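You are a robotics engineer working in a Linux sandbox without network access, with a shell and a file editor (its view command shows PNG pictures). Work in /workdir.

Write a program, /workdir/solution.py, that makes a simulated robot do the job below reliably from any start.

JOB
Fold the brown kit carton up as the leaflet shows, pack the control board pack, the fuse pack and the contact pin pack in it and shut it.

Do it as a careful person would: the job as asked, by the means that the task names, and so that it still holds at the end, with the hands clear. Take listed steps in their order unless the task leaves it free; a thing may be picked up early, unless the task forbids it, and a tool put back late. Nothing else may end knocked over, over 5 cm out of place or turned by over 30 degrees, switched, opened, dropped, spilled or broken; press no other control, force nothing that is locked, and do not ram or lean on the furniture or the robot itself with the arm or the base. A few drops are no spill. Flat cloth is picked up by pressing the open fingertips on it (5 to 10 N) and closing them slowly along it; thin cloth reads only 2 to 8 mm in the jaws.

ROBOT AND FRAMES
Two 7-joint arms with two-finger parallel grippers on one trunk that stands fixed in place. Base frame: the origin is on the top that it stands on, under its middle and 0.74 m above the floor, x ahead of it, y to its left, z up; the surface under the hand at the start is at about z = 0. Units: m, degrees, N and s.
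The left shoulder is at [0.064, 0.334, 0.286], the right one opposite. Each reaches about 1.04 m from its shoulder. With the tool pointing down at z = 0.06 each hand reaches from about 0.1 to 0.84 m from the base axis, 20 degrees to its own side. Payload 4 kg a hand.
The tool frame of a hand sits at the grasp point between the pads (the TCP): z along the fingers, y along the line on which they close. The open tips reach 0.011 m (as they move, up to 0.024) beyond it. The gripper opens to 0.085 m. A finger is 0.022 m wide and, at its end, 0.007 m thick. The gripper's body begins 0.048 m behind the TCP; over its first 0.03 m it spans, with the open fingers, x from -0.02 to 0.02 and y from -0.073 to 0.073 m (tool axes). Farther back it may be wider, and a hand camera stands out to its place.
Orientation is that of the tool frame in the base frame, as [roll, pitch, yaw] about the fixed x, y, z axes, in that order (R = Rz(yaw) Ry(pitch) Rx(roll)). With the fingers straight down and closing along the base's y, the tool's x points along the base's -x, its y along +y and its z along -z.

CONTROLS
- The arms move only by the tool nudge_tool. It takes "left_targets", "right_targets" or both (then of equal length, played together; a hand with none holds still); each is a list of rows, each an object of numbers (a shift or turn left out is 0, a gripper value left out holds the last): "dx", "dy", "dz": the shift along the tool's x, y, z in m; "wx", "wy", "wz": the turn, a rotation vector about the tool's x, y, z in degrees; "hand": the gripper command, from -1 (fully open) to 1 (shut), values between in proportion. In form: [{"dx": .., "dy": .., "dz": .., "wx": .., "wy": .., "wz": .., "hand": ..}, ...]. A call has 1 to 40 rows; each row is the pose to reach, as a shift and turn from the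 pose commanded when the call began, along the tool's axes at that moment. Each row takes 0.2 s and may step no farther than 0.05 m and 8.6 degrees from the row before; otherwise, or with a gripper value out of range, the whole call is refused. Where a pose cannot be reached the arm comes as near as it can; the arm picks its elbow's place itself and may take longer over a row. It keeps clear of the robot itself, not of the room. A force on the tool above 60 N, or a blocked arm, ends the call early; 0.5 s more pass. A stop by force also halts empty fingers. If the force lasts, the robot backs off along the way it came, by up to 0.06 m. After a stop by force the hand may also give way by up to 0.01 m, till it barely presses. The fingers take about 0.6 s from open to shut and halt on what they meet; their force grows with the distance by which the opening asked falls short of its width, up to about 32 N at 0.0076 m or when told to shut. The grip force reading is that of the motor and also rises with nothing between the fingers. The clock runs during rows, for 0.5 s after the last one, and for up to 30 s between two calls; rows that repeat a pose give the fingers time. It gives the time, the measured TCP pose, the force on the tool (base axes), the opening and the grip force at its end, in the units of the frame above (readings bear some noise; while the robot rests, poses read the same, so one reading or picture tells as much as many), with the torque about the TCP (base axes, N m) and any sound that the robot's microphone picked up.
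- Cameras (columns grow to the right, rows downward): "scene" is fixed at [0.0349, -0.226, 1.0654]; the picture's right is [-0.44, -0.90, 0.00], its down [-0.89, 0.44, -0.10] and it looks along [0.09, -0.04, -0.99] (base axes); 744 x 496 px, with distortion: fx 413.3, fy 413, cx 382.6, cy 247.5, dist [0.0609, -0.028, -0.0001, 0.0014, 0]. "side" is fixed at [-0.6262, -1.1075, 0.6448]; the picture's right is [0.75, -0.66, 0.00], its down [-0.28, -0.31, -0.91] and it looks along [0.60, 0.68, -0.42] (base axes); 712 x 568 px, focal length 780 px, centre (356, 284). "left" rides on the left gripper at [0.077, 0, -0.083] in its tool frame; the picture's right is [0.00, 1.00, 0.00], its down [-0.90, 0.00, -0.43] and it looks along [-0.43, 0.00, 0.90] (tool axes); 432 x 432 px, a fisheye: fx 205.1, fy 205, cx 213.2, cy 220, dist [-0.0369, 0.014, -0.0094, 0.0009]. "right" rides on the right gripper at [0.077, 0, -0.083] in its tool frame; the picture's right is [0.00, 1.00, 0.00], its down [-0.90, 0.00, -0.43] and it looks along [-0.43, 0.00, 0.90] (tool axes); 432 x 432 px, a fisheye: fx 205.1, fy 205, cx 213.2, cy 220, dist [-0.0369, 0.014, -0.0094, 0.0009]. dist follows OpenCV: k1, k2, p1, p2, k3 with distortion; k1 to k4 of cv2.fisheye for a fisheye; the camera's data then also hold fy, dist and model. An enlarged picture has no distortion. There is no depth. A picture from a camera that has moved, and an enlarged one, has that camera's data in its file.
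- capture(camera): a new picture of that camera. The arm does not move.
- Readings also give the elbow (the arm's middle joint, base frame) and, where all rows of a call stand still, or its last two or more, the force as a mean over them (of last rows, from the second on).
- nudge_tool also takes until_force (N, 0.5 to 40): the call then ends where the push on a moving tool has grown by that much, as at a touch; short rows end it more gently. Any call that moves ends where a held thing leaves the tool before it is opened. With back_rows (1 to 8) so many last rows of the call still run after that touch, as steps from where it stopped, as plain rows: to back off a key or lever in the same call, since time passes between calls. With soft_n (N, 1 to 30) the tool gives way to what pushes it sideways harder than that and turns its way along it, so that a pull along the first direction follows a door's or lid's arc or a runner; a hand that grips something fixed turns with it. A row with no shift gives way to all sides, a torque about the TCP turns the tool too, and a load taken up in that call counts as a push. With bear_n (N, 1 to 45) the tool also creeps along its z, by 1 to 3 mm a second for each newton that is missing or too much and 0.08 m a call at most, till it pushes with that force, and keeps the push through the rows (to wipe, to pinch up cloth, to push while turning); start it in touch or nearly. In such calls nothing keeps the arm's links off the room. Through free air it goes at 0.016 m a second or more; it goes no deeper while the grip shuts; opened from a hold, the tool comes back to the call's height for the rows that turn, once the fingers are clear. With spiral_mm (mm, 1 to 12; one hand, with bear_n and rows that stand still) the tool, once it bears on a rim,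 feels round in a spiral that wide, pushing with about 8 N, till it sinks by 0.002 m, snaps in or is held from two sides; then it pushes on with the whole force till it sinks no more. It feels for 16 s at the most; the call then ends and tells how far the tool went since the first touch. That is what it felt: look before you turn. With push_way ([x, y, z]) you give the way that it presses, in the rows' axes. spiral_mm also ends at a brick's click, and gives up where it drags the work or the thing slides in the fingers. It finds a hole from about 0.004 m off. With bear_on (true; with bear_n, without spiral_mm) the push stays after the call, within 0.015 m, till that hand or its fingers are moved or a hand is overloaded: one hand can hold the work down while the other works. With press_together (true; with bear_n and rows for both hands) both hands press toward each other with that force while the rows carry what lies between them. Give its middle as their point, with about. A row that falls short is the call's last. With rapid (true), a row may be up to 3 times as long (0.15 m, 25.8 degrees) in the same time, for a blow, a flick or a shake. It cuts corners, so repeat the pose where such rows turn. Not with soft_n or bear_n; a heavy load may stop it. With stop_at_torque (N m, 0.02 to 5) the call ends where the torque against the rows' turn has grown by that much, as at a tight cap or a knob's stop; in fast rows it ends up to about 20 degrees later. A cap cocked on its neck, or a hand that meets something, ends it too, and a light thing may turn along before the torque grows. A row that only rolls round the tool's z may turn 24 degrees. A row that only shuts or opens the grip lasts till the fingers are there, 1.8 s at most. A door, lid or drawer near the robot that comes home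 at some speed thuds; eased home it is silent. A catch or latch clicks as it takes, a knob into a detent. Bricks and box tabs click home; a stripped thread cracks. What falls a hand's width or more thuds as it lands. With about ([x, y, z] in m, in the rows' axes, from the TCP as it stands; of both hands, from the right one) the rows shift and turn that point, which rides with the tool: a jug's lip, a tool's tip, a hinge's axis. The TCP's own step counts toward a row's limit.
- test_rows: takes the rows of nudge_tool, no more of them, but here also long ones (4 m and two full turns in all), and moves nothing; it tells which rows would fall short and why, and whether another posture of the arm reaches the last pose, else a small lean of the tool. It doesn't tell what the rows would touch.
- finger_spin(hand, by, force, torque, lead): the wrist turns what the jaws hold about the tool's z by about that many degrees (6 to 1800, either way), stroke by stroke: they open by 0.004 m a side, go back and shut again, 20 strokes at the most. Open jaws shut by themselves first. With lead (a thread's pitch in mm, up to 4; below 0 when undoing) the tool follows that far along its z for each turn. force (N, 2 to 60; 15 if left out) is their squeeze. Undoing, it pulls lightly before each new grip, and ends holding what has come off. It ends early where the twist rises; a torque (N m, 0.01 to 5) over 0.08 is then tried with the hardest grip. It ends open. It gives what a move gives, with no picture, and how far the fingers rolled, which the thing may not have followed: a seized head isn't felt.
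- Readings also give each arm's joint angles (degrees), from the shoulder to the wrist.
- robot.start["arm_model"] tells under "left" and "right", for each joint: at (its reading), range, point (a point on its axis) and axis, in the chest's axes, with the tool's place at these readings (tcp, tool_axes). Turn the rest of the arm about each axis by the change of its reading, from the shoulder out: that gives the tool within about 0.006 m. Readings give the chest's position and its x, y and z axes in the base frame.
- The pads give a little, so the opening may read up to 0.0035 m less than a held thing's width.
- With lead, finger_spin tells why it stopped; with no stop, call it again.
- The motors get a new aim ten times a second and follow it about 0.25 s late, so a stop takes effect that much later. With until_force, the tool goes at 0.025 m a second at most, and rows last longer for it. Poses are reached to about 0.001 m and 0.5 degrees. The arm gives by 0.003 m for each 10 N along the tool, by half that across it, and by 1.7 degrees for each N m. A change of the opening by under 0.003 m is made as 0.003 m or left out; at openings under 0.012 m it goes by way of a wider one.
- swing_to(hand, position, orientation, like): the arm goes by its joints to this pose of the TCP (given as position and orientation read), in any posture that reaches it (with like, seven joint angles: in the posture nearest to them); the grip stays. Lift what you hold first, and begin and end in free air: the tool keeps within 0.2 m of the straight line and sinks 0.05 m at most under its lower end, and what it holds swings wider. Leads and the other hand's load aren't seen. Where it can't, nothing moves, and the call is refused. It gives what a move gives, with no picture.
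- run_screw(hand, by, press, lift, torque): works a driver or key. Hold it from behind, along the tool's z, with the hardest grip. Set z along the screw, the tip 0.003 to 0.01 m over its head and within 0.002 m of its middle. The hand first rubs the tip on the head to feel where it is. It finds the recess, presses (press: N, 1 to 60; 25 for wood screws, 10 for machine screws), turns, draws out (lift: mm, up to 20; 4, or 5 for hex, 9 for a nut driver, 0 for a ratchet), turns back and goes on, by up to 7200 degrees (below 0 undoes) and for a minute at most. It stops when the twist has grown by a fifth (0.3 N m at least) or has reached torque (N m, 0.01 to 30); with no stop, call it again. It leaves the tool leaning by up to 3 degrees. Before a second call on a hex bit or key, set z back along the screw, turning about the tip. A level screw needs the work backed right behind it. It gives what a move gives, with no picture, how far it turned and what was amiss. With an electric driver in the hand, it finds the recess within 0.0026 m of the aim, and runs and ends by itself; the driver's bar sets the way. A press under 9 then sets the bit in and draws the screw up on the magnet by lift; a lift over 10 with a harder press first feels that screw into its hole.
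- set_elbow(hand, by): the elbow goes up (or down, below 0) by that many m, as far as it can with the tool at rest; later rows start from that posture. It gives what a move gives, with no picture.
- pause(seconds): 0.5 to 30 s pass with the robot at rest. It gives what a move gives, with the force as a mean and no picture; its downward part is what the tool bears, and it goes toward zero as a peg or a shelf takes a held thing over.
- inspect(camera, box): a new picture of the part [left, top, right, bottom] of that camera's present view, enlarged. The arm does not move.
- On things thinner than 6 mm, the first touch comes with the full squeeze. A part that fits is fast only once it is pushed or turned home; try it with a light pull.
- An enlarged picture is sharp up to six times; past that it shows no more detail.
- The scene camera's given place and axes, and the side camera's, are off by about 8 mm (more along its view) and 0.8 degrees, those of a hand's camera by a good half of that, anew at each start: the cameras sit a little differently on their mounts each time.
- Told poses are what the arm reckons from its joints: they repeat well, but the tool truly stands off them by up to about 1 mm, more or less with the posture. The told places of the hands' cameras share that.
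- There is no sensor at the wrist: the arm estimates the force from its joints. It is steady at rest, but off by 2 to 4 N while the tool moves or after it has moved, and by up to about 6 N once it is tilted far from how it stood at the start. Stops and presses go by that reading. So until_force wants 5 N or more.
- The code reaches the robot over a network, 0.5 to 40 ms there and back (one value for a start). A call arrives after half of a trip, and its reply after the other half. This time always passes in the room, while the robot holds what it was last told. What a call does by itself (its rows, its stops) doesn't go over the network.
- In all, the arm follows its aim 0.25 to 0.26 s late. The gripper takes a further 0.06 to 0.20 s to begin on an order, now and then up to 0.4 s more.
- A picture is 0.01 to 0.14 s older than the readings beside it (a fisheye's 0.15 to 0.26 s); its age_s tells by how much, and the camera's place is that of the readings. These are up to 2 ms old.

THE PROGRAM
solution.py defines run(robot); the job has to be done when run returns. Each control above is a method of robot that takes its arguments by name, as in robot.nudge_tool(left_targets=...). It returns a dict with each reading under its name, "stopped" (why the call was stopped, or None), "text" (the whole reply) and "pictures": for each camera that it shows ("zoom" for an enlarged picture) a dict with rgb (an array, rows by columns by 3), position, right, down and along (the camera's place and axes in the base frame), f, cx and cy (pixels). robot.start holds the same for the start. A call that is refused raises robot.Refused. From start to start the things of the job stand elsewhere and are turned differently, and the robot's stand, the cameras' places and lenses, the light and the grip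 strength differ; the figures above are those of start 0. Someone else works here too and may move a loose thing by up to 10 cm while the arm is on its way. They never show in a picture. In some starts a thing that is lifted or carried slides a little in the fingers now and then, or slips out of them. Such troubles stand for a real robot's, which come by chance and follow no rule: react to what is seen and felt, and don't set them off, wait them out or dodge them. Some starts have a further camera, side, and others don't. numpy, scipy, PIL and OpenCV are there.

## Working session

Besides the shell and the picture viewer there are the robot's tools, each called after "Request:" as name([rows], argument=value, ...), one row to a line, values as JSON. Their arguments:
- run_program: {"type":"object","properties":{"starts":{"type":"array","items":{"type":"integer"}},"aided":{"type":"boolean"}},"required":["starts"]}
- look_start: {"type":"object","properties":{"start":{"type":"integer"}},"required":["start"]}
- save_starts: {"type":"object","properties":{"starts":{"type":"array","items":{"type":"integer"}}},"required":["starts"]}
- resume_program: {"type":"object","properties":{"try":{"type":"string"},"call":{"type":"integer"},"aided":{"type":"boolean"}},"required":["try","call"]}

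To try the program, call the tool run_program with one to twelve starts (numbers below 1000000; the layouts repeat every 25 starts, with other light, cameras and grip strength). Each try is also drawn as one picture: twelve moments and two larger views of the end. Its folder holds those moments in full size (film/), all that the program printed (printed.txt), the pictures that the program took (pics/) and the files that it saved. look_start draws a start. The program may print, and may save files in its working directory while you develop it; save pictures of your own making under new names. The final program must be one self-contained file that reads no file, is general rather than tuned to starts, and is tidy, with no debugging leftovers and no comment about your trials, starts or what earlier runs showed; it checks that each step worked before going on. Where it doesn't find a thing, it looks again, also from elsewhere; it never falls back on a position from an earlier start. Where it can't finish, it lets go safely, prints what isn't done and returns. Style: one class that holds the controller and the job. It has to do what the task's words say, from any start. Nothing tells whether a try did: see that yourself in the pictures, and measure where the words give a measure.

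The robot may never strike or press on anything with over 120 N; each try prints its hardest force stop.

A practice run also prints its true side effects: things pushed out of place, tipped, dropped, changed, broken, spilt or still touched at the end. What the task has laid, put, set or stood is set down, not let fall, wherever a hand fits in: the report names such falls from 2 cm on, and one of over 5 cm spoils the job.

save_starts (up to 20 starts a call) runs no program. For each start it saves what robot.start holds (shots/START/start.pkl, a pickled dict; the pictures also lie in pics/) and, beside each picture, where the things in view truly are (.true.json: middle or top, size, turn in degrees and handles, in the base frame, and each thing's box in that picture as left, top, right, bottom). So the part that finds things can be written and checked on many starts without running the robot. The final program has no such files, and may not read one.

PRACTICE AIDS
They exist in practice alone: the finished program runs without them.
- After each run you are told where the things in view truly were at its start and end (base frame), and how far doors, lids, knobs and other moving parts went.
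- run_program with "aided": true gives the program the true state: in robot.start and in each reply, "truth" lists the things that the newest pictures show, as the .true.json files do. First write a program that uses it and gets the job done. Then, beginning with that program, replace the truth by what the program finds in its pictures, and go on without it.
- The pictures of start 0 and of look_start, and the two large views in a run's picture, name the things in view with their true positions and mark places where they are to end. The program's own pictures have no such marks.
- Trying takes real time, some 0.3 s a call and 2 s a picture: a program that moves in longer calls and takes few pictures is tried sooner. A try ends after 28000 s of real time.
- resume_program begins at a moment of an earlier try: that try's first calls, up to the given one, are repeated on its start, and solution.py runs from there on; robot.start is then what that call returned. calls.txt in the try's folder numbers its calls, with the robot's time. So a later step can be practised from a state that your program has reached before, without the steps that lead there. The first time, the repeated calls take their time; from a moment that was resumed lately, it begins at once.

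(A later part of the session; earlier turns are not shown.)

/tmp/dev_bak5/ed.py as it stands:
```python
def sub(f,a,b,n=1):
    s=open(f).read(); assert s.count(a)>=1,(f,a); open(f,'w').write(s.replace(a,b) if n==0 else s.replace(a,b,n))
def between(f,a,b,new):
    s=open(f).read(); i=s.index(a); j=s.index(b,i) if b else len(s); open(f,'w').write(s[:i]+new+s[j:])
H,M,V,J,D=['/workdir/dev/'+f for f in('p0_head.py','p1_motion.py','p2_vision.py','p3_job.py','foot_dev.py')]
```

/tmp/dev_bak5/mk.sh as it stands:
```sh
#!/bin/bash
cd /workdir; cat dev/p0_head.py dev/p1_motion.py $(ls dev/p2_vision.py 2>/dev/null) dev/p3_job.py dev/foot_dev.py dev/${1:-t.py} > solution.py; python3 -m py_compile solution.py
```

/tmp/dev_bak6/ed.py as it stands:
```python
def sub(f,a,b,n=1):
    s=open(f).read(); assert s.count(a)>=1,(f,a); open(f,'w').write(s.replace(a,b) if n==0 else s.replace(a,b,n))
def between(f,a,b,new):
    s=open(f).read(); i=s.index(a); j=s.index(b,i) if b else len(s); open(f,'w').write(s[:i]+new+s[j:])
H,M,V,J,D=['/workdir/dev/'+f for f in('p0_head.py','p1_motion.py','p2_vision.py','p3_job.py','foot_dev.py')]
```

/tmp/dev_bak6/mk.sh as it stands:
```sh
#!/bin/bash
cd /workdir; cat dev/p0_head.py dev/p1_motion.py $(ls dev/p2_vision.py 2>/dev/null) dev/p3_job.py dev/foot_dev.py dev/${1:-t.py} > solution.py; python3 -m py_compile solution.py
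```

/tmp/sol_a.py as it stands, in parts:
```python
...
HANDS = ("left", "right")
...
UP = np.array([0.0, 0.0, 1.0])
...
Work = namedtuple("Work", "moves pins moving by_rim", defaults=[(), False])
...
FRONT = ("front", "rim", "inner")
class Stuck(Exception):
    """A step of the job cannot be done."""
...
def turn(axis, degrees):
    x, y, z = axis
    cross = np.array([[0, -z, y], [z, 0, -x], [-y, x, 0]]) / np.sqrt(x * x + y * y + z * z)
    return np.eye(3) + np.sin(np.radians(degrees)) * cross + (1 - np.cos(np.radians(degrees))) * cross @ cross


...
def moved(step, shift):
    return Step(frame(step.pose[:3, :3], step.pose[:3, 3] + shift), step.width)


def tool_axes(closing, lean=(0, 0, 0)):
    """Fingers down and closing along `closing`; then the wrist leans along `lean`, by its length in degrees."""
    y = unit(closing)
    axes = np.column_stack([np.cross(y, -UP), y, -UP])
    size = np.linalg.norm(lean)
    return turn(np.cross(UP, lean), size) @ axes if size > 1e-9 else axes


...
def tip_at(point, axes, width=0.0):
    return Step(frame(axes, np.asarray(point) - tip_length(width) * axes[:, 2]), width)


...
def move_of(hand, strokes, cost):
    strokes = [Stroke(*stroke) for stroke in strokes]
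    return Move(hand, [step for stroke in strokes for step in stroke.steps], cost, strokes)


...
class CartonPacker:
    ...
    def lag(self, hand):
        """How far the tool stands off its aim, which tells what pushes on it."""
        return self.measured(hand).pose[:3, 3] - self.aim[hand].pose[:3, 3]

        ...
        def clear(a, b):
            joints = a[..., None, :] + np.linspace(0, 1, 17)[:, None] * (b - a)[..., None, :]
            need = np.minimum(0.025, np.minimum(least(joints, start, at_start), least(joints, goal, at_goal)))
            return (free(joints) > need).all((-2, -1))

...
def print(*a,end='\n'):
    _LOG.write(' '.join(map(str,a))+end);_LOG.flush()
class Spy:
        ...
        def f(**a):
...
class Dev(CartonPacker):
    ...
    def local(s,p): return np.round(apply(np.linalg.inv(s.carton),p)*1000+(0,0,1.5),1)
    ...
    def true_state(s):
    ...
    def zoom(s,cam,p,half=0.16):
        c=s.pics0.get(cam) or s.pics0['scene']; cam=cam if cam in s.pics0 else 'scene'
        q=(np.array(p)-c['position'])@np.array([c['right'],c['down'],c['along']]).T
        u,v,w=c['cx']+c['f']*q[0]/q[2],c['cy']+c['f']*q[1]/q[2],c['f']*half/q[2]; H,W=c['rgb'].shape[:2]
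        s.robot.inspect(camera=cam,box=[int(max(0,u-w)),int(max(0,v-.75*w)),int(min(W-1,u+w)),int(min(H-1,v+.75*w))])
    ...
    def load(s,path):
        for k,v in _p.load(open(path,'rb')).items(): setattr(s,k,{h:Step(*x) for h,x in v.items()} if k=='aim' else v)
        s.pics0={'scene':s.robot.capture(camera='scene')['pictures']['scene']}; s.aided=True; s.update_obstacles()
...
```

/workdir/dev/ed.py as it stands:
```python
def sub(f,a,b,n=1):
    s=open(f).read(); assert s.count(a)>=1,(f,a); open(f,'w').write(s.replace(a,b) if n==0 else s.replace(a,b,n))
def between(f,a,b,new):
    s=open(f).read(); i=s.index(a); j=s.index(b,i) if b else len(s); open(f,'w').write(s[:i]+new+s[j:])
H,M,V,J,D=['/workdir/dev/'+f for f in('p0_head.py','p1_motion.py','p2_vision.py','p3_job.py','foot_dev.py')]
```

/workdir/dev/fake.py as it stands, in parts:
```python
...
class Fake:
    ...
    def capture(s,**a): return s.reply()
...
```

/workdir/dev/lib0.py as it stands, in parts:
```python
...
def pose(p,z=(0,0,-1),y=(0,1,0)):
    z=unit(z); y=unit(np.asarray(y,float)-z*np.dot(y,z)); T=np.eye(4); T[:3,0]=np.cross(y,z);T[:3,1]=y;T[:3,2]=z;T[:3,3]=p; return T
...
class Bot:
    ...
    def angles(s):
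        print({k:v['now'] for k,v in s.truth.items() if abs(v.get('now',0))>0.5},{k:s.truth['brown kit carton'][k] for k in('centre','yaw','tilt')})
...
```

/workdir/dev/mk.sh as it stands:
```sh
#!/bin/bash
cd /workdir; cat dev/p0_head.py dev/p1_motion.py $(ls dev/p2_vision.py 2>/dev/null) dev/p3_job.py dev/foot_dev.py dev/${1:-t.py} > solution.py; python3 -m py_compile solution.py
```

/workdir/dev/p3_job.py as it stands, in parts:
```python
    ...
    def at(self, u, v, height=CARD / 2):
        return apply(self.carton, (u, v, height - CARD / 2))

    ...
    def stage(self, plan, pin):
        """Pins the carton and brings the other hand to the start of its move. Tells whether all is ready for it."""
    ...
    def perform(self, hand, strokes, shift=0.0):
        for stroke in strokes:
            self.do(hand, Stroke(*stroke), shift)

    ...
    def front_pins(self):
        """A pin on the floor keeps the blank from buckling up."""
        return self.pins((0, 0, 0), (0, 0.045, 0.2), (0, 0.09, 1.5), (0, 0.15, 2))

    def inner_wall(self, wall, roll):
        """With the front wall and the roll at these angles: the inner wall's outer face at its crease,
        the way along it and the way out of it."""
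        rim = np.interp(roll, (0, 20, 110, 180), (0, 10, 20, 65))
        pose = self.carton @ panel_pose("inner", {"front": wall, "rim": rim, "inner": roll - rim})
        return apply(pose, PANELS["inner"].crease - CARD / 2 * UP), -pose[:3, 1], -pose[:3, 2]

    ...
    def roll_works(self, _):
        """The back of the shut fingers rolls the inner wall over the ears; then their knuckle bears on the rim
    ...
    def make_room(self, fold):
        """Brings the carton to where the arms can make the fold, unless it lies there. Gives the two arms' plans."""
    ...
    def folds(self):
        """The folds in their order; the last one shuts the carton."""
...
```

```bash
cd /workdir/dev; python3 - <<'E'
from ed import *
between(J,"    def roll_works(self, _):","    # ------------------------------------------------------------------ the back wall and the lid",'''    def roll_works(self, _):
        """The shut fingertips bear on the inner wall close to its crease, draw the front wall upright by it and roll it
        over the ears. Then their knuckle bears on the rim while they push the wall home, so that its tabs enter the slots."""
        moves, out = [], -self.lengthwise
        rest = np.clip(self.angles["rim"] + self.angles["inner"], 70, 105)
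        rising = np.linspace((min(self.angles["front"], 55) - 12, rest - 8, 0.012), (90, rest + 27, 0.014), 8)
        path = [*rising[:-1], *np.linspace(rising[-1], (90, 135, 0.028), 5)[:-1], *np.linspace((90, 135, 0.028), (90, 172, 0.036), 6)]
        for hand, sign, slant in product(HANDS, (1, -1), (0, -10, 10)):
            def leaning(degrees):
                return turn(np.cross(out, UP), degrees) @ tool_axes(sign * out, slant * self.across)

            def tips(*places):
                return [tip_at(self.at(0, v, height), leaning(lean)) for lean, v, height in places]

            arc, axes = [], leaning(4)
            for wall, roll, reach in path:
                crease, along, normal = self.inner_wall(wall, roll)
                back = 0.004 * (normal + axes[:, 2]) + 0.0075 * np.clip(normal @ axes[:, 1] / 0.4, -1, 1) * axes[:, 1]
                arc.append(tip_at(crease + reach * along + back, axes))
            moves.append(move_of(hand, [
                ([moved(arc[0], 0.05 * UP), arc[0]], 0.025), (arc[:8], 0.006), (arc[8:], 0.005),
                (tips((4, -0.060, 0.015), (4, -0.065, 0.014), (4, -0.065, 0.001), (8, -0.068, 0.001), (8, -0.068, -0.004)), 0.003),
                (tips((8, -0.068, 0), (14, -0.074, 0)), 0.002), (tips((14, -0.074, -0.01)), 0.003),
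                (tips((8, -0.062, 0.008), (8, -0.05, 0.022), (4, -0.05, 0.062), (0, -0.069, 0.062)), 0.02),
                (tips((0, -0.069, 0.035)), 0.005), (tips((0, -0.069, 0.1)), 0.02)], (slant / 12) ** 2))
        return [Work(moves, self.front_pins(), FRONT)]

    def roll(self, _, move):
        """The rim gives slowly, so the knuckle bears on it longer and harder until the tabs click."""
        hand, (*rolling, slide, press, clear, seat, away) = move.hand, move.tag
        self.sounds.clear()
        self.perform(hand, rolling)
        for farther, deeper in product((0, 0.003), (0, 0.002, 0.004, 0.006)):
            if not self.sounds and (not deeper or np.linalg.norm(self.state[hand + "_force"]) < 49):
                self.perform(hand, [slide] * (not deeper) + [(press.steps, press.pace, 2)], -farther * self.lengthwise - deeper * UP)
        if self.sounds:
            return self.perform(hand, [clear, seat, away])
        self.perform(hand, [clear, away])
        raise Stuck("the tabs of the front wall do not click into their slots")

''')
E
cat > t.py <<'E'
def trial(d):
    d.load('/workdir/runs/069_start37/state345.pkl')
    F=[f for f in d.folds() if f.name=='rim'][0]; d.now='rim'; d.works='roll_works'
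    plan,pin=d.make_room(F); d.stage(plan,pin)
    hand,(*rolling,slide,press,clear,seat,away)=plan.move.hand,plan.move.tag
    def peek():
        d.robot.capture(camera=hand); d.seen=dict(d.robot.fresh); pose,ang=d.true_state()
        print('   w',[round(ang.get(x,999)) for x in ['front','rim','inner','far front ear','near front ear','far side','near side','back','lid']],d.local(pose[:3,3]))
    d.loud=True
    for k in range(2):
        d.perform(hand,[rolling[0],(rolling[1].steps[:5],0.006)]); peek()
        d.perform(hand,[(rolling[1].steps[5:],0.006)]); peek()
        for part in (rolling[2].steps[:2],rolling[2].steps[2:4],rolling[2].steps[4:-1]):
            d.perform(hand,[(part,0.005)]); peek()
            if np.linalg.norm(d.lag(hand))>0.007: d.zoom('side',d.at(0,-0.07,0.03),0.12); return
        d.perform(hand,[([moved(d.aim[hand],0.02*d.lengthwise+0.02*UP),moved(d.aim[hand],0.02*d.lengthwise+0.09*UP)],0.02)]); peek()
    d.roll('rim',plan.move); peek()
E
./mk.sh
```

```text
(no output)
```

Request:
resume_program(try="069_start37", call=345, aided=true)

```text
start 37: the program ran to its end; ended at 676 s after 63 calls; force stops 0; side effects: kit lid is still touched; picture: runs/075_start37/film.png
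truly, at the start (base frame, m): brown kit carton middle [0.135, 0.155, 0.002], turned 9.0 degrees; control board pack middle [-0.009, 0.59, 0.01], turned -82.0 degrees; brown kit carton inside top [0.134, 0.157, 0.003], turned 9.0 degrees; fuse pack middle [0.202, 0.519, 0.009], turned -4.0 degrees; contact pin pack middle [0.232, -0.235, 0.009], turned -180.0 degrees; brown kit carton right front ear middle [0.265, 0.073, 0.002], turned to -0.0 degrees (shut 90.0, open 0.0); brown kit carton right side middle [0.249, 0.174, 0.002], turned to 0.0 degrees (shut 90.0, open 0.0); brown kit carton inner wall middle [0.16, 0.002, 0.002], turned to 0.0 degrees (shut 90.0, open 0.0); brown kit carton wall top middle [0.156, 0.028, 0.002], turned to -0.0 degrees (shut 90.0, open 0.0); brown kit carton front wall middle [0.151, 0.055, 0.002], turned to -0.0 degrees (shut 90.0, open 0.0); brown kit carton right back ear middle [0.232, 0.273, 0.002], turned to 0.0 degrees (shut 90.0, open 0.0); brown kit carton back wall middle [0.118, 0.254, 0.002], turned to -0.0 degrees (shut 90.0, open 0.0); brown kit carton left front ear middle [0.037, 0.035, 0.002], turned to -0.0 degrees (shut 90.0, open 0.0); brown kit carton right lid wing middle [0.206, 0.369, 0.002], turned to 0.0 degrees (shut 90.0, open 0.0); brown kit carton left side middle [0.02, 0.136, 0.002], turned to 0.0 degrees (shut 90.0, open 0.0)
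truly, at the end (base frame, m): brown kit carton middle [0.249, -0.074, 0.002], turned 2.0 degrees; control board pack middle [-0.009, 0.59, 0.01], turned -82.0 degrees; brown kit carton inside top [0.249, -0.072, 0.003], turned 2.0 degrees; fuse pack middle [0.231, 0.541, 0.009], turned 1.0 degrees; contact pin pack middle [0.139, 0.63, 0.009], turned 0.0 degrees; brown kit carton lid middle [0.243, 0.122, 0.001], turned to 0.8 degrees (shut 90.0, open 0.0); brown kit carton back wall middle [0.246, 0.027, 0.002], turned to -0.9 degrees (shut 90.0, open 0.0); brown kit carton wall top middle [0.251, -0.148, 0.049], turned to 92.7 degrees (shut 90.0, open 0.0); brown kit carton inner wall middle [0.251, -0.144, 0.026], turned to 86.5 degrees (shut 90.0, open 0.0); brown kit carton left back ear middle [0.182, 0.0, 0.026], turned to 84.4 degrees (shut 90.0, open 0.0); brown kit carton front wall middle [0.252, -0.151, 0.026], turned to 89.4 degrees (shut 90.0, open 0.0); brown kit carton right back ear middle [0.312, 0.004, 0.026], turned to 83.6 degrees (shut 90.0, open 0.0); brown kit carton right front ear middle [0.314, -0.146, 0.026], turned to 89.6 degrees (shut 90.0, open 0.0); brown kit carton left front ear middle [0.189, -0.149, 0.026], turned to 89.6 degrees (shut 90.0, open 0.0); brown kit carton left lid wing middle [0.138, 0.122, 0.002], turned to 0.5 degrees (shut 90.0, open 0.0); brown kit carton right lid wing middle [0.348, 0.128, 0.002], turned to 0.6 degrees (shut 90.0, open 0.0)
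truly, parts that move: brown kit carton right front ear turns from 90 (shut) to 0 (open) degrees: -0 at the start, -0 to 91.2 on the way, 89.6 at the end; brown kit carton right side turns from 90 (shut) to 0 (open) degrees: 0 at the start, 0 to 89.9 on the way, 89.9 at the end; brown kit carton inner wall turns from 90 (shut) to 0 (open) degrees: 0 at the start, 0 to 132.1 on the way, 86.5 at the end; brown kit carton wall top turns from 90 (shut) to 0 (open) degrees: -0 at the start, -0 to 94.2 on the way, 92.7 at the end; brown kit carton front wall turns from 90 (shut) to 0 (open) degrees: -0 at the start, -0 to 90.6 on the way, 89.4 at the end; brown kit carton right back ear turns from 90 (shut) to 0 (open) degrees: 0 at the start, 0 to 83.7 on the way, 83.6 at the end; brown kit carton back wall turns from 90 (shut) to 0 (open) degrees: -0 at the start, -4.7 to 0.3 on the way, -0.9 at the end; brown kit carton left front ear turns from 90 (shut) to 0 (open) degrees: -0 at the start, -0 to 90.1 on the way, 89.6 at the end
```

```bash
cd /workdir/dev; cat ../runs/075_start37/log.txt | sed 's/  */ /g' | cut -c1-170
```

```text
#1 t590 c2 == rim r -0.2 -0.1 v c1.5 pin 0.00,0.15 0.0 0.0 v c2.2
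 #27 t631 c3 r tip [ -1.2 -128.7 44.9] lag [-0.6 0.3 -0.6] F [1. 0. 1.] w 0.0 
 #28 t633 c3 r tip [ -0.8 -94. 60.5] lag [-0.2 0.2 0.8] F [-2. -1. 3.] w 0.0 
 w [67, 11, 69, 86, 87, 999, 999, 0, 0] [ 1.3 -0.5 1.5]
 #30 t635 c3 r tip [ 0.5 -57.4 55.4] lag [1.1 0.6 1.1] F [-0. -0. 3.] w 0.0 
 w [90, 17, 87, 91, 90, 84, 999, 0, 0] [ 1.3 -0.5 1.5]
 #32 t636 c4 r tip [ -0. -45.4 47.1] lag [0.6 0.3 1.1] F [-0. 0. 4.] w 0.0 
 w [87, 17, 99, 89, 89, 84, 86, 0, 0] [ 1.4 -0.5 1.5]
 #34 t638 c4 r tip [ -0.4 -41.4 35.4] lag [0.2 0.6 1. ] F [-1. 2. 5.] w 0.0 
 w [88, 19, 111, 89, 89, 84, 86, 0, 0] [ 1.4 -0.5 1.5]
 #36 t640 c4 r tip [ 0.1 -45.3 21.6] lag [0.8 4.3 4.6] F [-1. 7. 12.] w 0.0 
 w [90, 31, 120, 90, 90, 86, 86, 0, 0] [ 1.4 -0.5 1.5]
 #38 t641 c4 r tip [ -3.4 -30. 107.1] lag [ 0. -0.1 0.1] F [ 0. 2. -0.] w 0.0 
 w [51, 12, 68, 84, 86, 999, 999, 0, 0] [ 1.3 -0.5 1.5]
 #40 t643 c4 r tip [ -1. -128.8 45.7] lag [-0.3 0.1 0.1] F [-0. 1. 1.] w 0.0 
 #41 t645 c4 r tip [ -1. -94.4 60.5] lag [-0.3 -0.3 0.8] F [0. 0. 3.] w 0.0 
 w [64, 13, 72, 86, 86, 999, 999, 0, 0] [ 1.3 -0.8 1.5]
 #43 t648 c4 r tip [ -1.2 -57.6 55.5] lag [-0.4 0.3 1.2] F [-1. 1. 4.] w 0.0 
 w [90, 18, 86, 91, 90, 86, 999, 0, 0] [ 1.6 -0.7 1.5]
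 #45 t649 c4 r tip [ -0.7 -45.3 46.7] lag [0.1 0.3 0.7] F [-0. 2. 4.] w 0.0 
 w [85, 19, 99, 89, 89, 86, 86, 0, 0] [ 1.6 -0.7 1.5]
 #47 t650 c4 r tip [ -0.6 -41.7 34.7] lag [0.2 0.3 0.3] F [1. 1. 4.] w 0.0 
 w [86, 21, 110, 89, 89, 86, 86, 0, 0] [ 1.6 -0.7 1.5]
 #49 t652 c4 r tip [ -0.2 -47.8 19. ] lag [0.5 1.8 2. ] F [-1. 6. 6.] w 0.0 
 w [90, 27, 129, 90, 90, 88, 88, 0, 0] [ 1.6 -0.7 1.5]
 #51 t654 c4 r tip [ -3.5 -29.5 107.4] lag [-0.1 0.4 0.4] F [-1. 1. 0.] w 0.0 
 w [51, 12, 72, 86, 86, 999, 999, 0, 0] [ 1.6 -0.8 1.5]
 #53 t656 c4 r tip [ -0.8 -128.5 45.4] lag [-0.1 0.4 -0.2] F [-2. 2. 1.] w 0.0 
 #54 t659 c4 r tip [ -1. -57.8 55.1] lag [-0.2 0.1 0.8] F [-1. -1. 5.] w 0.0 
 #55 t663 c4 r tip [ 0.2 -49.4 15.4] lag [0.8 3.9 2. ] F [-2. 9. 7.] w 0.0 
 #56 t666 c4 r tip [ 1.9 -61.1 8.1] lag [ 1.4 7.2 12.1] F [-3. 13. 34.] w 0.0 
 #57 t668 c4 r tip [ 2.1 -64.5 6.8] lag [1.8 9.4 6.9] F [-1. 18. 18.] w 0.0 
 #58 nudge_tool ['heard: click, click']
 #58 t669 c4 r tip [ 2.1 -64.8 5. ] lag [ 1.7 9.5 15. ] F [-1. 16. 40.] w 0.0 
 #60 t673 c4 r tip [ -0. -68.9 62.5] lag [-0.1 0. 0.5] F [-0. 3. 0.] w 0.0 
 #61 t675 c4 r tip [ 0.7 -67.2 45.5] lag [ 0.5 1.8 10.6] F [-5. 2. 31.] w 0.0 
 #62 t676 c4 r tip [ -0.3 -69.1 99.8] lag [-0.4 -0.2 -0.2] F [-1. 1. -1.] w 0.0 
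 w [89, 93, 86, 90, 90, 999, 999, -1, 1] [ 3.1 -6.5 1.5]
#63 t676 c4 END
```

```bash
cd /workdir/dev; python3 - <<'E'
import pickle,numpy as np
for s in (28,67,41,25,39,48,49):
    R=pickle.load(open(f'/workdir/runs/069_start{s}/records.pkl','rb')); print('--',s); last=None
    for r in R:
        a=r['truth'][1]; g=r['got'][1]
        if a.get('flap',0)>20 or g['flap']>20:
            t=tuple(round(a.get(k,-1)) for k in('back','lid','flap','near wing','far wing','near side','far side','near back ear','far back ear'))
            if last is None or max(abs(x-y) for x,y in zip(t,last) if x!=-1 and y!=-1)>2 : print(r['n'],t,'got',[round(g[k]) for k in('back','lid','flap','near wing','far wing')],r['folded'])
            last=t
E
for s in 28 67 41; do sed -n '/== back/,$p' ../runs/069_start$s/log.txt | grep -v -E "track|pack" | head -24| sed 's/  */ /g' | cut -c1-150; echo; done
```

```text
-- 28
432 (0, -1, 55, -1, -1, 89, 89, 83, 84) got [0, 0, 56, 0, 0] ['flap']
463 (0, 0, 55, 88, 0, 89, 89, 83, 84) got [0, 0, 56, 90, 0] ['near wing']
497 (0, 0, 55, 88, 86, 89, 89, 83, 84) got [0, 0, 56, 90, 89] ['far wing']
525 (34, -1, -1, -1, 86, 89, 89, 84, 84) got [37, -2, 55, 87, 86] ['back', 'lid']
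663 (62, 28, 73, 76, 81, -1, 89, -1, 87) got [88, 91, 91, 84, 86] ['lid', 'back', 'flap']
682 (35, 22, 72, -1, 81, 89, 89, -1, 84) got [36, 21, 54, 77, 79] []
760 (62, 29, 78, 74, 72, -1, 89, -1, 87) got [61, 29, 59, 77, 80] ['lid', 'back', 'flap']
#501 t843 c63 == back r 0.0 0.0 u c1.8 pin -0.05,-0.01 0.2 -0.2 v c0.6
 #521 nudge_tool ['the left wrist leant on something, up to 9 N']
 #522 pause ['the left wrist leant on something, up to 10 N']
#529 t889 c64 moved7 [ 0.269 -0.074] 2 err [-0.1 0.8] -0.2 {'back': (37, 34)} 
#610 t1024 c72 == lid l -0.2 -0.3 v c2.7 pin 0.03,-0.08 -0.2 0.6 u c-0.1
 w [999, -1, 55] [-0. -1.2] -0.2 #630 t1046 c73 l tip [ 18.6 311.3 32.8] lag [-0.2 -0.3 -0.3] F [-0. -2. -1.] w 0.0853 
 w [91, 43, 56] [-0.1 -1. ] -0.3 #632 t1055 c73 l tip [ 19.1 18.1 103. ] lag [ 2.7 -0.4 19.3] F [-7. 11. 41.] w 0.079 
 w [91, 42, 56] [ 0.1 -1.7] -0.5 #634 t1057 c73 l tip [19.4 45.5 72.5] lag [4.2 4.6 7.3] F [ 2. 15. 18.] w 0.0809 
 w [91, 42, 56] [ -1.2 -33.7] 0.8 #636 t1059 c73 r tip [ 28.5 -117.3 68.5] lag [ 0. -0.4 -0.2] F [-0. -1. -2.] w 0.0 
 w [90, 39, 56] [ -4.7 -43.8] -2.2 #638 t1060 c73 l tip [15.6 41.9 66.8] lag [ 0.3 -0.2 0.2] F [-1. -1. 1.] w 0.0853 
 w [90, 36, 73] [ -4.4 -44.2] -2.0 #640 t1062 c73 r tip [ 29.8 -96. 107. ] lag [-0.1 -0.3 0.1] F [-0. -4. 1.] w 0.0 
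 w [88, 34, 122] [ -4.7 -44.1] -2.2 #642 t1064 c73 r tip [ 28.7 -66. 85.6] lag [ 0.3 -0.8 -0.4] F [ 0. -4. -2.] w 0.0 
 w [90, 42, 136] [ -3.5 -44.9] -1.5 #644 t1067 c73 l tip [19. 39.4 60.6] lag [ 2.5 -0.1 8.1] F [-3. 4. 18.] w 0.0856 
 #644 t1067 c73 r tip [ 28.6 -72.1 58.1] lag [-0.2 -1.8 2.3] F [-3. -7. 6.] w 0.0 
 w [91, 42, 62] [ -3.5 -44.9] -1.5 #646 t1069 c73 r tip [ 28.6 -120.4 106.1] lag [0.1 0.1 0.3] F [-0. -1. -0.] w 0.0 
 w [63, 24, 999] [-18.9 -99.5] -9.2 #648 t1071 c73 l tip [15.8 41.6 66.5] lag [ 0.5 -0.5 -0. ] F [-3. 1. -4.] w 0.0849 
 w [63, 24, 62] [-18.9 -99.7] -9.3 #650 t1072 c73 r tip [ 30.2 -95.4 106.6] lag [ 0.2 0.3 -0.3] F [ 0. -2. -2.] w 0.0 
 w [63, 24, 62] [-18.9 -99.7] -9.3 #652 t1076 c73 r tip [ 28.5 -61.5 86. ] lag [-0. 0.7 -0. ] F [ 0. -2. -0.] w 0.0 
 w [45, 50, 79] [ -10.4 -113.7] -1.5 #654 t1078 c73 l tip [17.2 39.6 52.5] lag [ 0.8 -0.1 0.2] F [-1. -0. -4.] w 0.0849 
 #654 t1078 c73 r tip [ 29.5 -66.9 58.9] lag [0.8 0.4 3. ] F [-1. -0. 6.] w 0.0 
 w [59, 28, 73] [ -9.6 -113.7] -1.5 #656 t1080 c73 r tip [ 28.3 -117.8 106.2] lag [-0.2 -0.3 0.4] F [ 0. -0. -1.] w 0.0 
 w [62, 28, 73] [ -9.6 -113.9] -1.7 #658 t1082 c73 l tip [17.1 35.7 47.3] lag [ 0.4 -0.4 0.3] F [ 2. -2. -1.] w 0.0853 
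 w [67, 29, 73] [ -9.7 -114.2] -1.6 #660 t1083 c73 l tip [18.1 31.8 38.7] lag [ 0.6 -1. -0.2] F [-0. -0. 1.] w 0.0853 
 w [63, 28, 73] [ -9.7 -114.4] -1.6 #663 t1090 c73 l tip [ 18. 37.4 126.6] lag [ 0.5 -0.5 0.1] F [ 1. -2. -1.] w 0.0853 

#496 t820 c50 == back r 0.0 0.0 u c1.6 pin -0.05,-0.01 0.2 -0.2 v c0.6
 #516 nudge_tool ['the left wrist leant on something, up to 8 N']
 #517 pause ['the left wrist leant on something, up to 5 N']
 #518 nudge_tool ['the left wrist leant on something, up to 4 N']
 #534 nudge_tool ['stopped in row 5 (right hand): the held thing left the tool; the commanded pose is now the measured one']
 #534 t883 c52 r tip [ 3.8 -497. 102.9] lag [0. 0. 0.] F [ 1. 1. -2.] w 0.0468 SHORT
#580 t957 c55 aside fuse [ 0.26 -0.51]
 #590 nudge_tool ['stopped in row 5 (right hand): the held thing left the tool; the commanded pose is now the measured one']
 #590 t968 c55 r tip [ 4.8 -439.7 105.6] lag [0. 0. 0.] F [ 0. -0. -1.] w 0.0512 SHORT
 #626 swing_to ['heard: thud', 'stopped (right hand): the held thing left the tool; the commanded pose is now the measured one']
#656 t1061 c57 == lid l -0.2 -0.3 v c3.3 pin 0.03,-0.08 -0.2 0.6 u c0.3
 w [999, -1, 39] [-0. -1.7] 0.2 #675 t1085 c58 l tip [ 18.2 313.7 27.4] lag [-0.6 -0.4 -0.1] F [4. 0. 0.] w 0.0852 
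 w [91, 43, 49] [ 0.1 -1.7] 0.2 #677 t1093 c58 l tip [ 18.8 17.5 102.7] lag [ 2.3 -1.1 18.9] F [-1. 13. 47.] w 0.0792 
 w [91, 58, 49] [ 0.1 -1.7] 0.2 #679 t1096 c58 l tip [15.7 43.9 66.3] lag [ 0.4 2. -0. ] F [3. 9. 5.] w 0.0844 
 w [90, 56, 49] [ 0.7 -19.1] -1.4 #681 t1098 c58 r tip [ 28.3 -117.3 68.5] lag [-0.2 -0.4 -0.2] F [1. 1. 1.] w 0.0 
 w [90, 56, 49] [ 0.3 -18.9] -1.9 #683 t1098 c58 l tip [15.6 42.4 67.3] lag [0.3 0.3 0.8] F [2. 4. 4.] w 0.0852 
 w [88, 54, 68] [ 0.6 -18.9] -1.9 #685 t1100 c58 r tip [ 28.9 -99.4 113.8] lag [-1. -2. 0.3] F [-2. -5. -2.] w 0.0 
 w [88, 57, 131] [ 0.6 -18.4] -1.8 #687 t1105 c58 r tip [ 28.9 -66. 86.4] lag [ 0.4 -0.8 0.5] F [ 2. -3. 1.] w 0.0 
 w [87, 72, 120] [ 1.5 -11.4] -2.6 #689 t1107 c58 l tip [17.9 39.8 57.8] lag [1.4 0.3 5.3] F [ 2. 5. 14.] w 0.086 
 #689 t1107 c58 r tip [ 28. -73.2 55.2] lag [-0.4 -2.7 -0.7] F [-0. -6. 2.] w 0.0 
 w [88, 76, 91] [ 1.2 -11.3] -2.6 #691 t1110 c58 r tip [ 28.1 -120.9 106. ] lag [-0.4 -0.4 0.1] F [0. 1. 0.] w 0.0 
 w [88, 76, 92] [ 1.2 -11.3] -2.6 #693 t1111 c58 l tip [17.8 35.7 53.8] lag [ 1.1 -0.2 6.8] F [ 1. 5. 16.] w 0.0856 
 w [87, 62, 69] [ -0.4 -15.3] -3.9 #695 t1112 c58 l tip [15.4 42. 67. ] lag [ 0. -0.1 0.5] F [3. 1. 2.] w 0.0852 
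 w [87, 62, 69] [ -0.4 -15.3] -3.9 #697 t1113 c58 r tip [ 29.9 -96.6 113. ] lag [-0.1 0.6 -0.6] F [ 0. -0. 1.] w 0.0 

#489 t798 c48 == back r 0.0 0.0 u c1.6 pin -0.05,-0.01 0.2 -0.2 v c0.5
#517 t843 c49 moved6 [ 0.248 -0.077] -1 err [ 0.1 -0.1] 0.3 {'back': (38, 38)} 
#591 t950 c53 == lid l -0.2 -0.3 v c2.7 pin 0.03,-0.08 -0.2 0.6 u c0.4
 w [999, -1, 50] [-0.5 -2. ] -0.2 #611 t974 c53 l tip [ 18.6 308. 39.6] lag [-0.2 -0.3 -0.3] F [-3. -0. 3.] w 0.0853 
 w [90, 64, 50] [-0.5 -1.5] -0.1 #613 t981 c53 l tip [16.8 20.5 85.7] lag [ 0.2 0.6 -0.1] F [-2. 0. 3.] w 0.0853 
 w [90, 63, 49] [-0.5 -1.5] -0.1 #615 t984 c54 l tip [15.3 42. 66.5] lag [-0. -0.1 -0. ] F [-3. 1. 3.] w 0.0853 
 w [90, 64, 49] [-0.5 -1.5] -0.1 #617 t985 c54 r tip [ 28.7 -117.3 68.6] lag [ 0.2 -0.4 -0.1] F [1. 2. 1.] w 0.0 
 w [90, 64, 49] [-0.2 -0.4] -0.9 #619 t986 c54 l tip [15.8 42.1 66.5] lag [ 0.5 0. -0. ] F [-2. 1. 3.] w 0.0853 
 w [90, 63, 49] [-0.2 -0.8] -1.0 #621 t988 c54 r tip [ 29.3 -95.7 108.1] lag [-0.6 0.2 0.2] F [ 0. 1. -1.] w 0.0 
 w [87, 66, 107] [-0.2 0.2] -1.0 #623 t991 c54 r tip [ 28.4 -66.2 85.4] lag [ 0. -0.9 -0.5] F [ 1. -4. 0.] w 0.0 
 w [86, 82, 106] [-0.2 0.2] -1.0 #625 t993 c54 l tip [16.7 41. 53.1] lag [0.3 1.3 0.7] F [-3. 3. 6.] w 0.0853 
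 #625 t993 c54 r tip [ 27.9 -71.3 56.3] lag [-0.5 -0.8 0.4] F [ 1. -3. 1.] w 0.0 
 w [86, 82, 92] [ 0.1 -1.7] -0.7 #627 t996 c54 r tip [ 28.8 -120.8 105.8] lag [ 0.3 -0.4 -0.1] F [ 1. 0. -0.] w 0.0 
 w [87, 86, 91] [-0.1 -3.8] -1.0 #629 t997 c54 l tip [16.8 36.5 47.3] lag [0.1 0.4 0.3] F [-2. 1. 4.] w 0.0853 
 w [88, 93, 86] [ 0.2 -6.5] -1.2 #631 t998 c54 l tip [17.8 32.6 39.4] lag [ 0.3 -0.2 0.5] F [-2. 1. 5.] w 0.0853 
 w [87, 94, 86] [ 0.2 -6.5] -1.2 #634 t1006 c54 l tip [ 17.5 37.8 126.6] lag [ 0. -0. 0.1] F [-1. 1. 2.] w 0.0853 
#638 t1008 c54 moved7 [ 0.248 -0.083] -2 err [-0.7 -0.4] 0.2 {'back': (88, 87), 'lid': (90, 94), 'flap': (91, 86)} 
#640 t1009 c54 END
Traceback (most recent call last):
  File "<stdin>", line 8, in <module>
ValueError: max() iterable argument is empty
```

```bash
cd /workdir; ls dev; wc dev/p*.py dev/foot_dev.py; cat dev/mk.sh
```

```text
blank.png
col.py
common.py
e1.py
ed.py
fake.py
foot_dev.py
kin.py
lg.sh
lib0.py
log.sh
logs.sh
maps.py
mk.sh
p0_head.py
p1_motion.py
p2_vision.py
p3_job.py
pk.py
pk2.py
pv.py
rec.py
s1.png
s2.png
sheet.py
st.py
sw.py
t.py
t0.py
t2.py
t3.py
tt.py
v1.py
v2.py
v3.py
v4.py
w1.py
w2.py
why.py
zs.py
   286   1834  13092 dev/p0_head.py
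   403   2672  23283 dev/p1_motion.py
   381   2762  24055 dev/p2_vision.py
   781   5459  46457 dev/p3_job.py
    17     70    876 dev/pk.py
    10     37    791 dev/pk2.py
     9     59    730 dev/pv.py
   142    621   9628 dev/foot_dev.py
  2029  13514 118912 total
#!/bin/bash
cd /workdir; cat dev/p0_head.py dev/p1_motion.py $(ls dev/p2_vision.py 2>/dev/null) dev/p3_job.py dev/foot_dev.py dev/${1:-t.py} > solution.py; python3 -m py_compile solution.py
```

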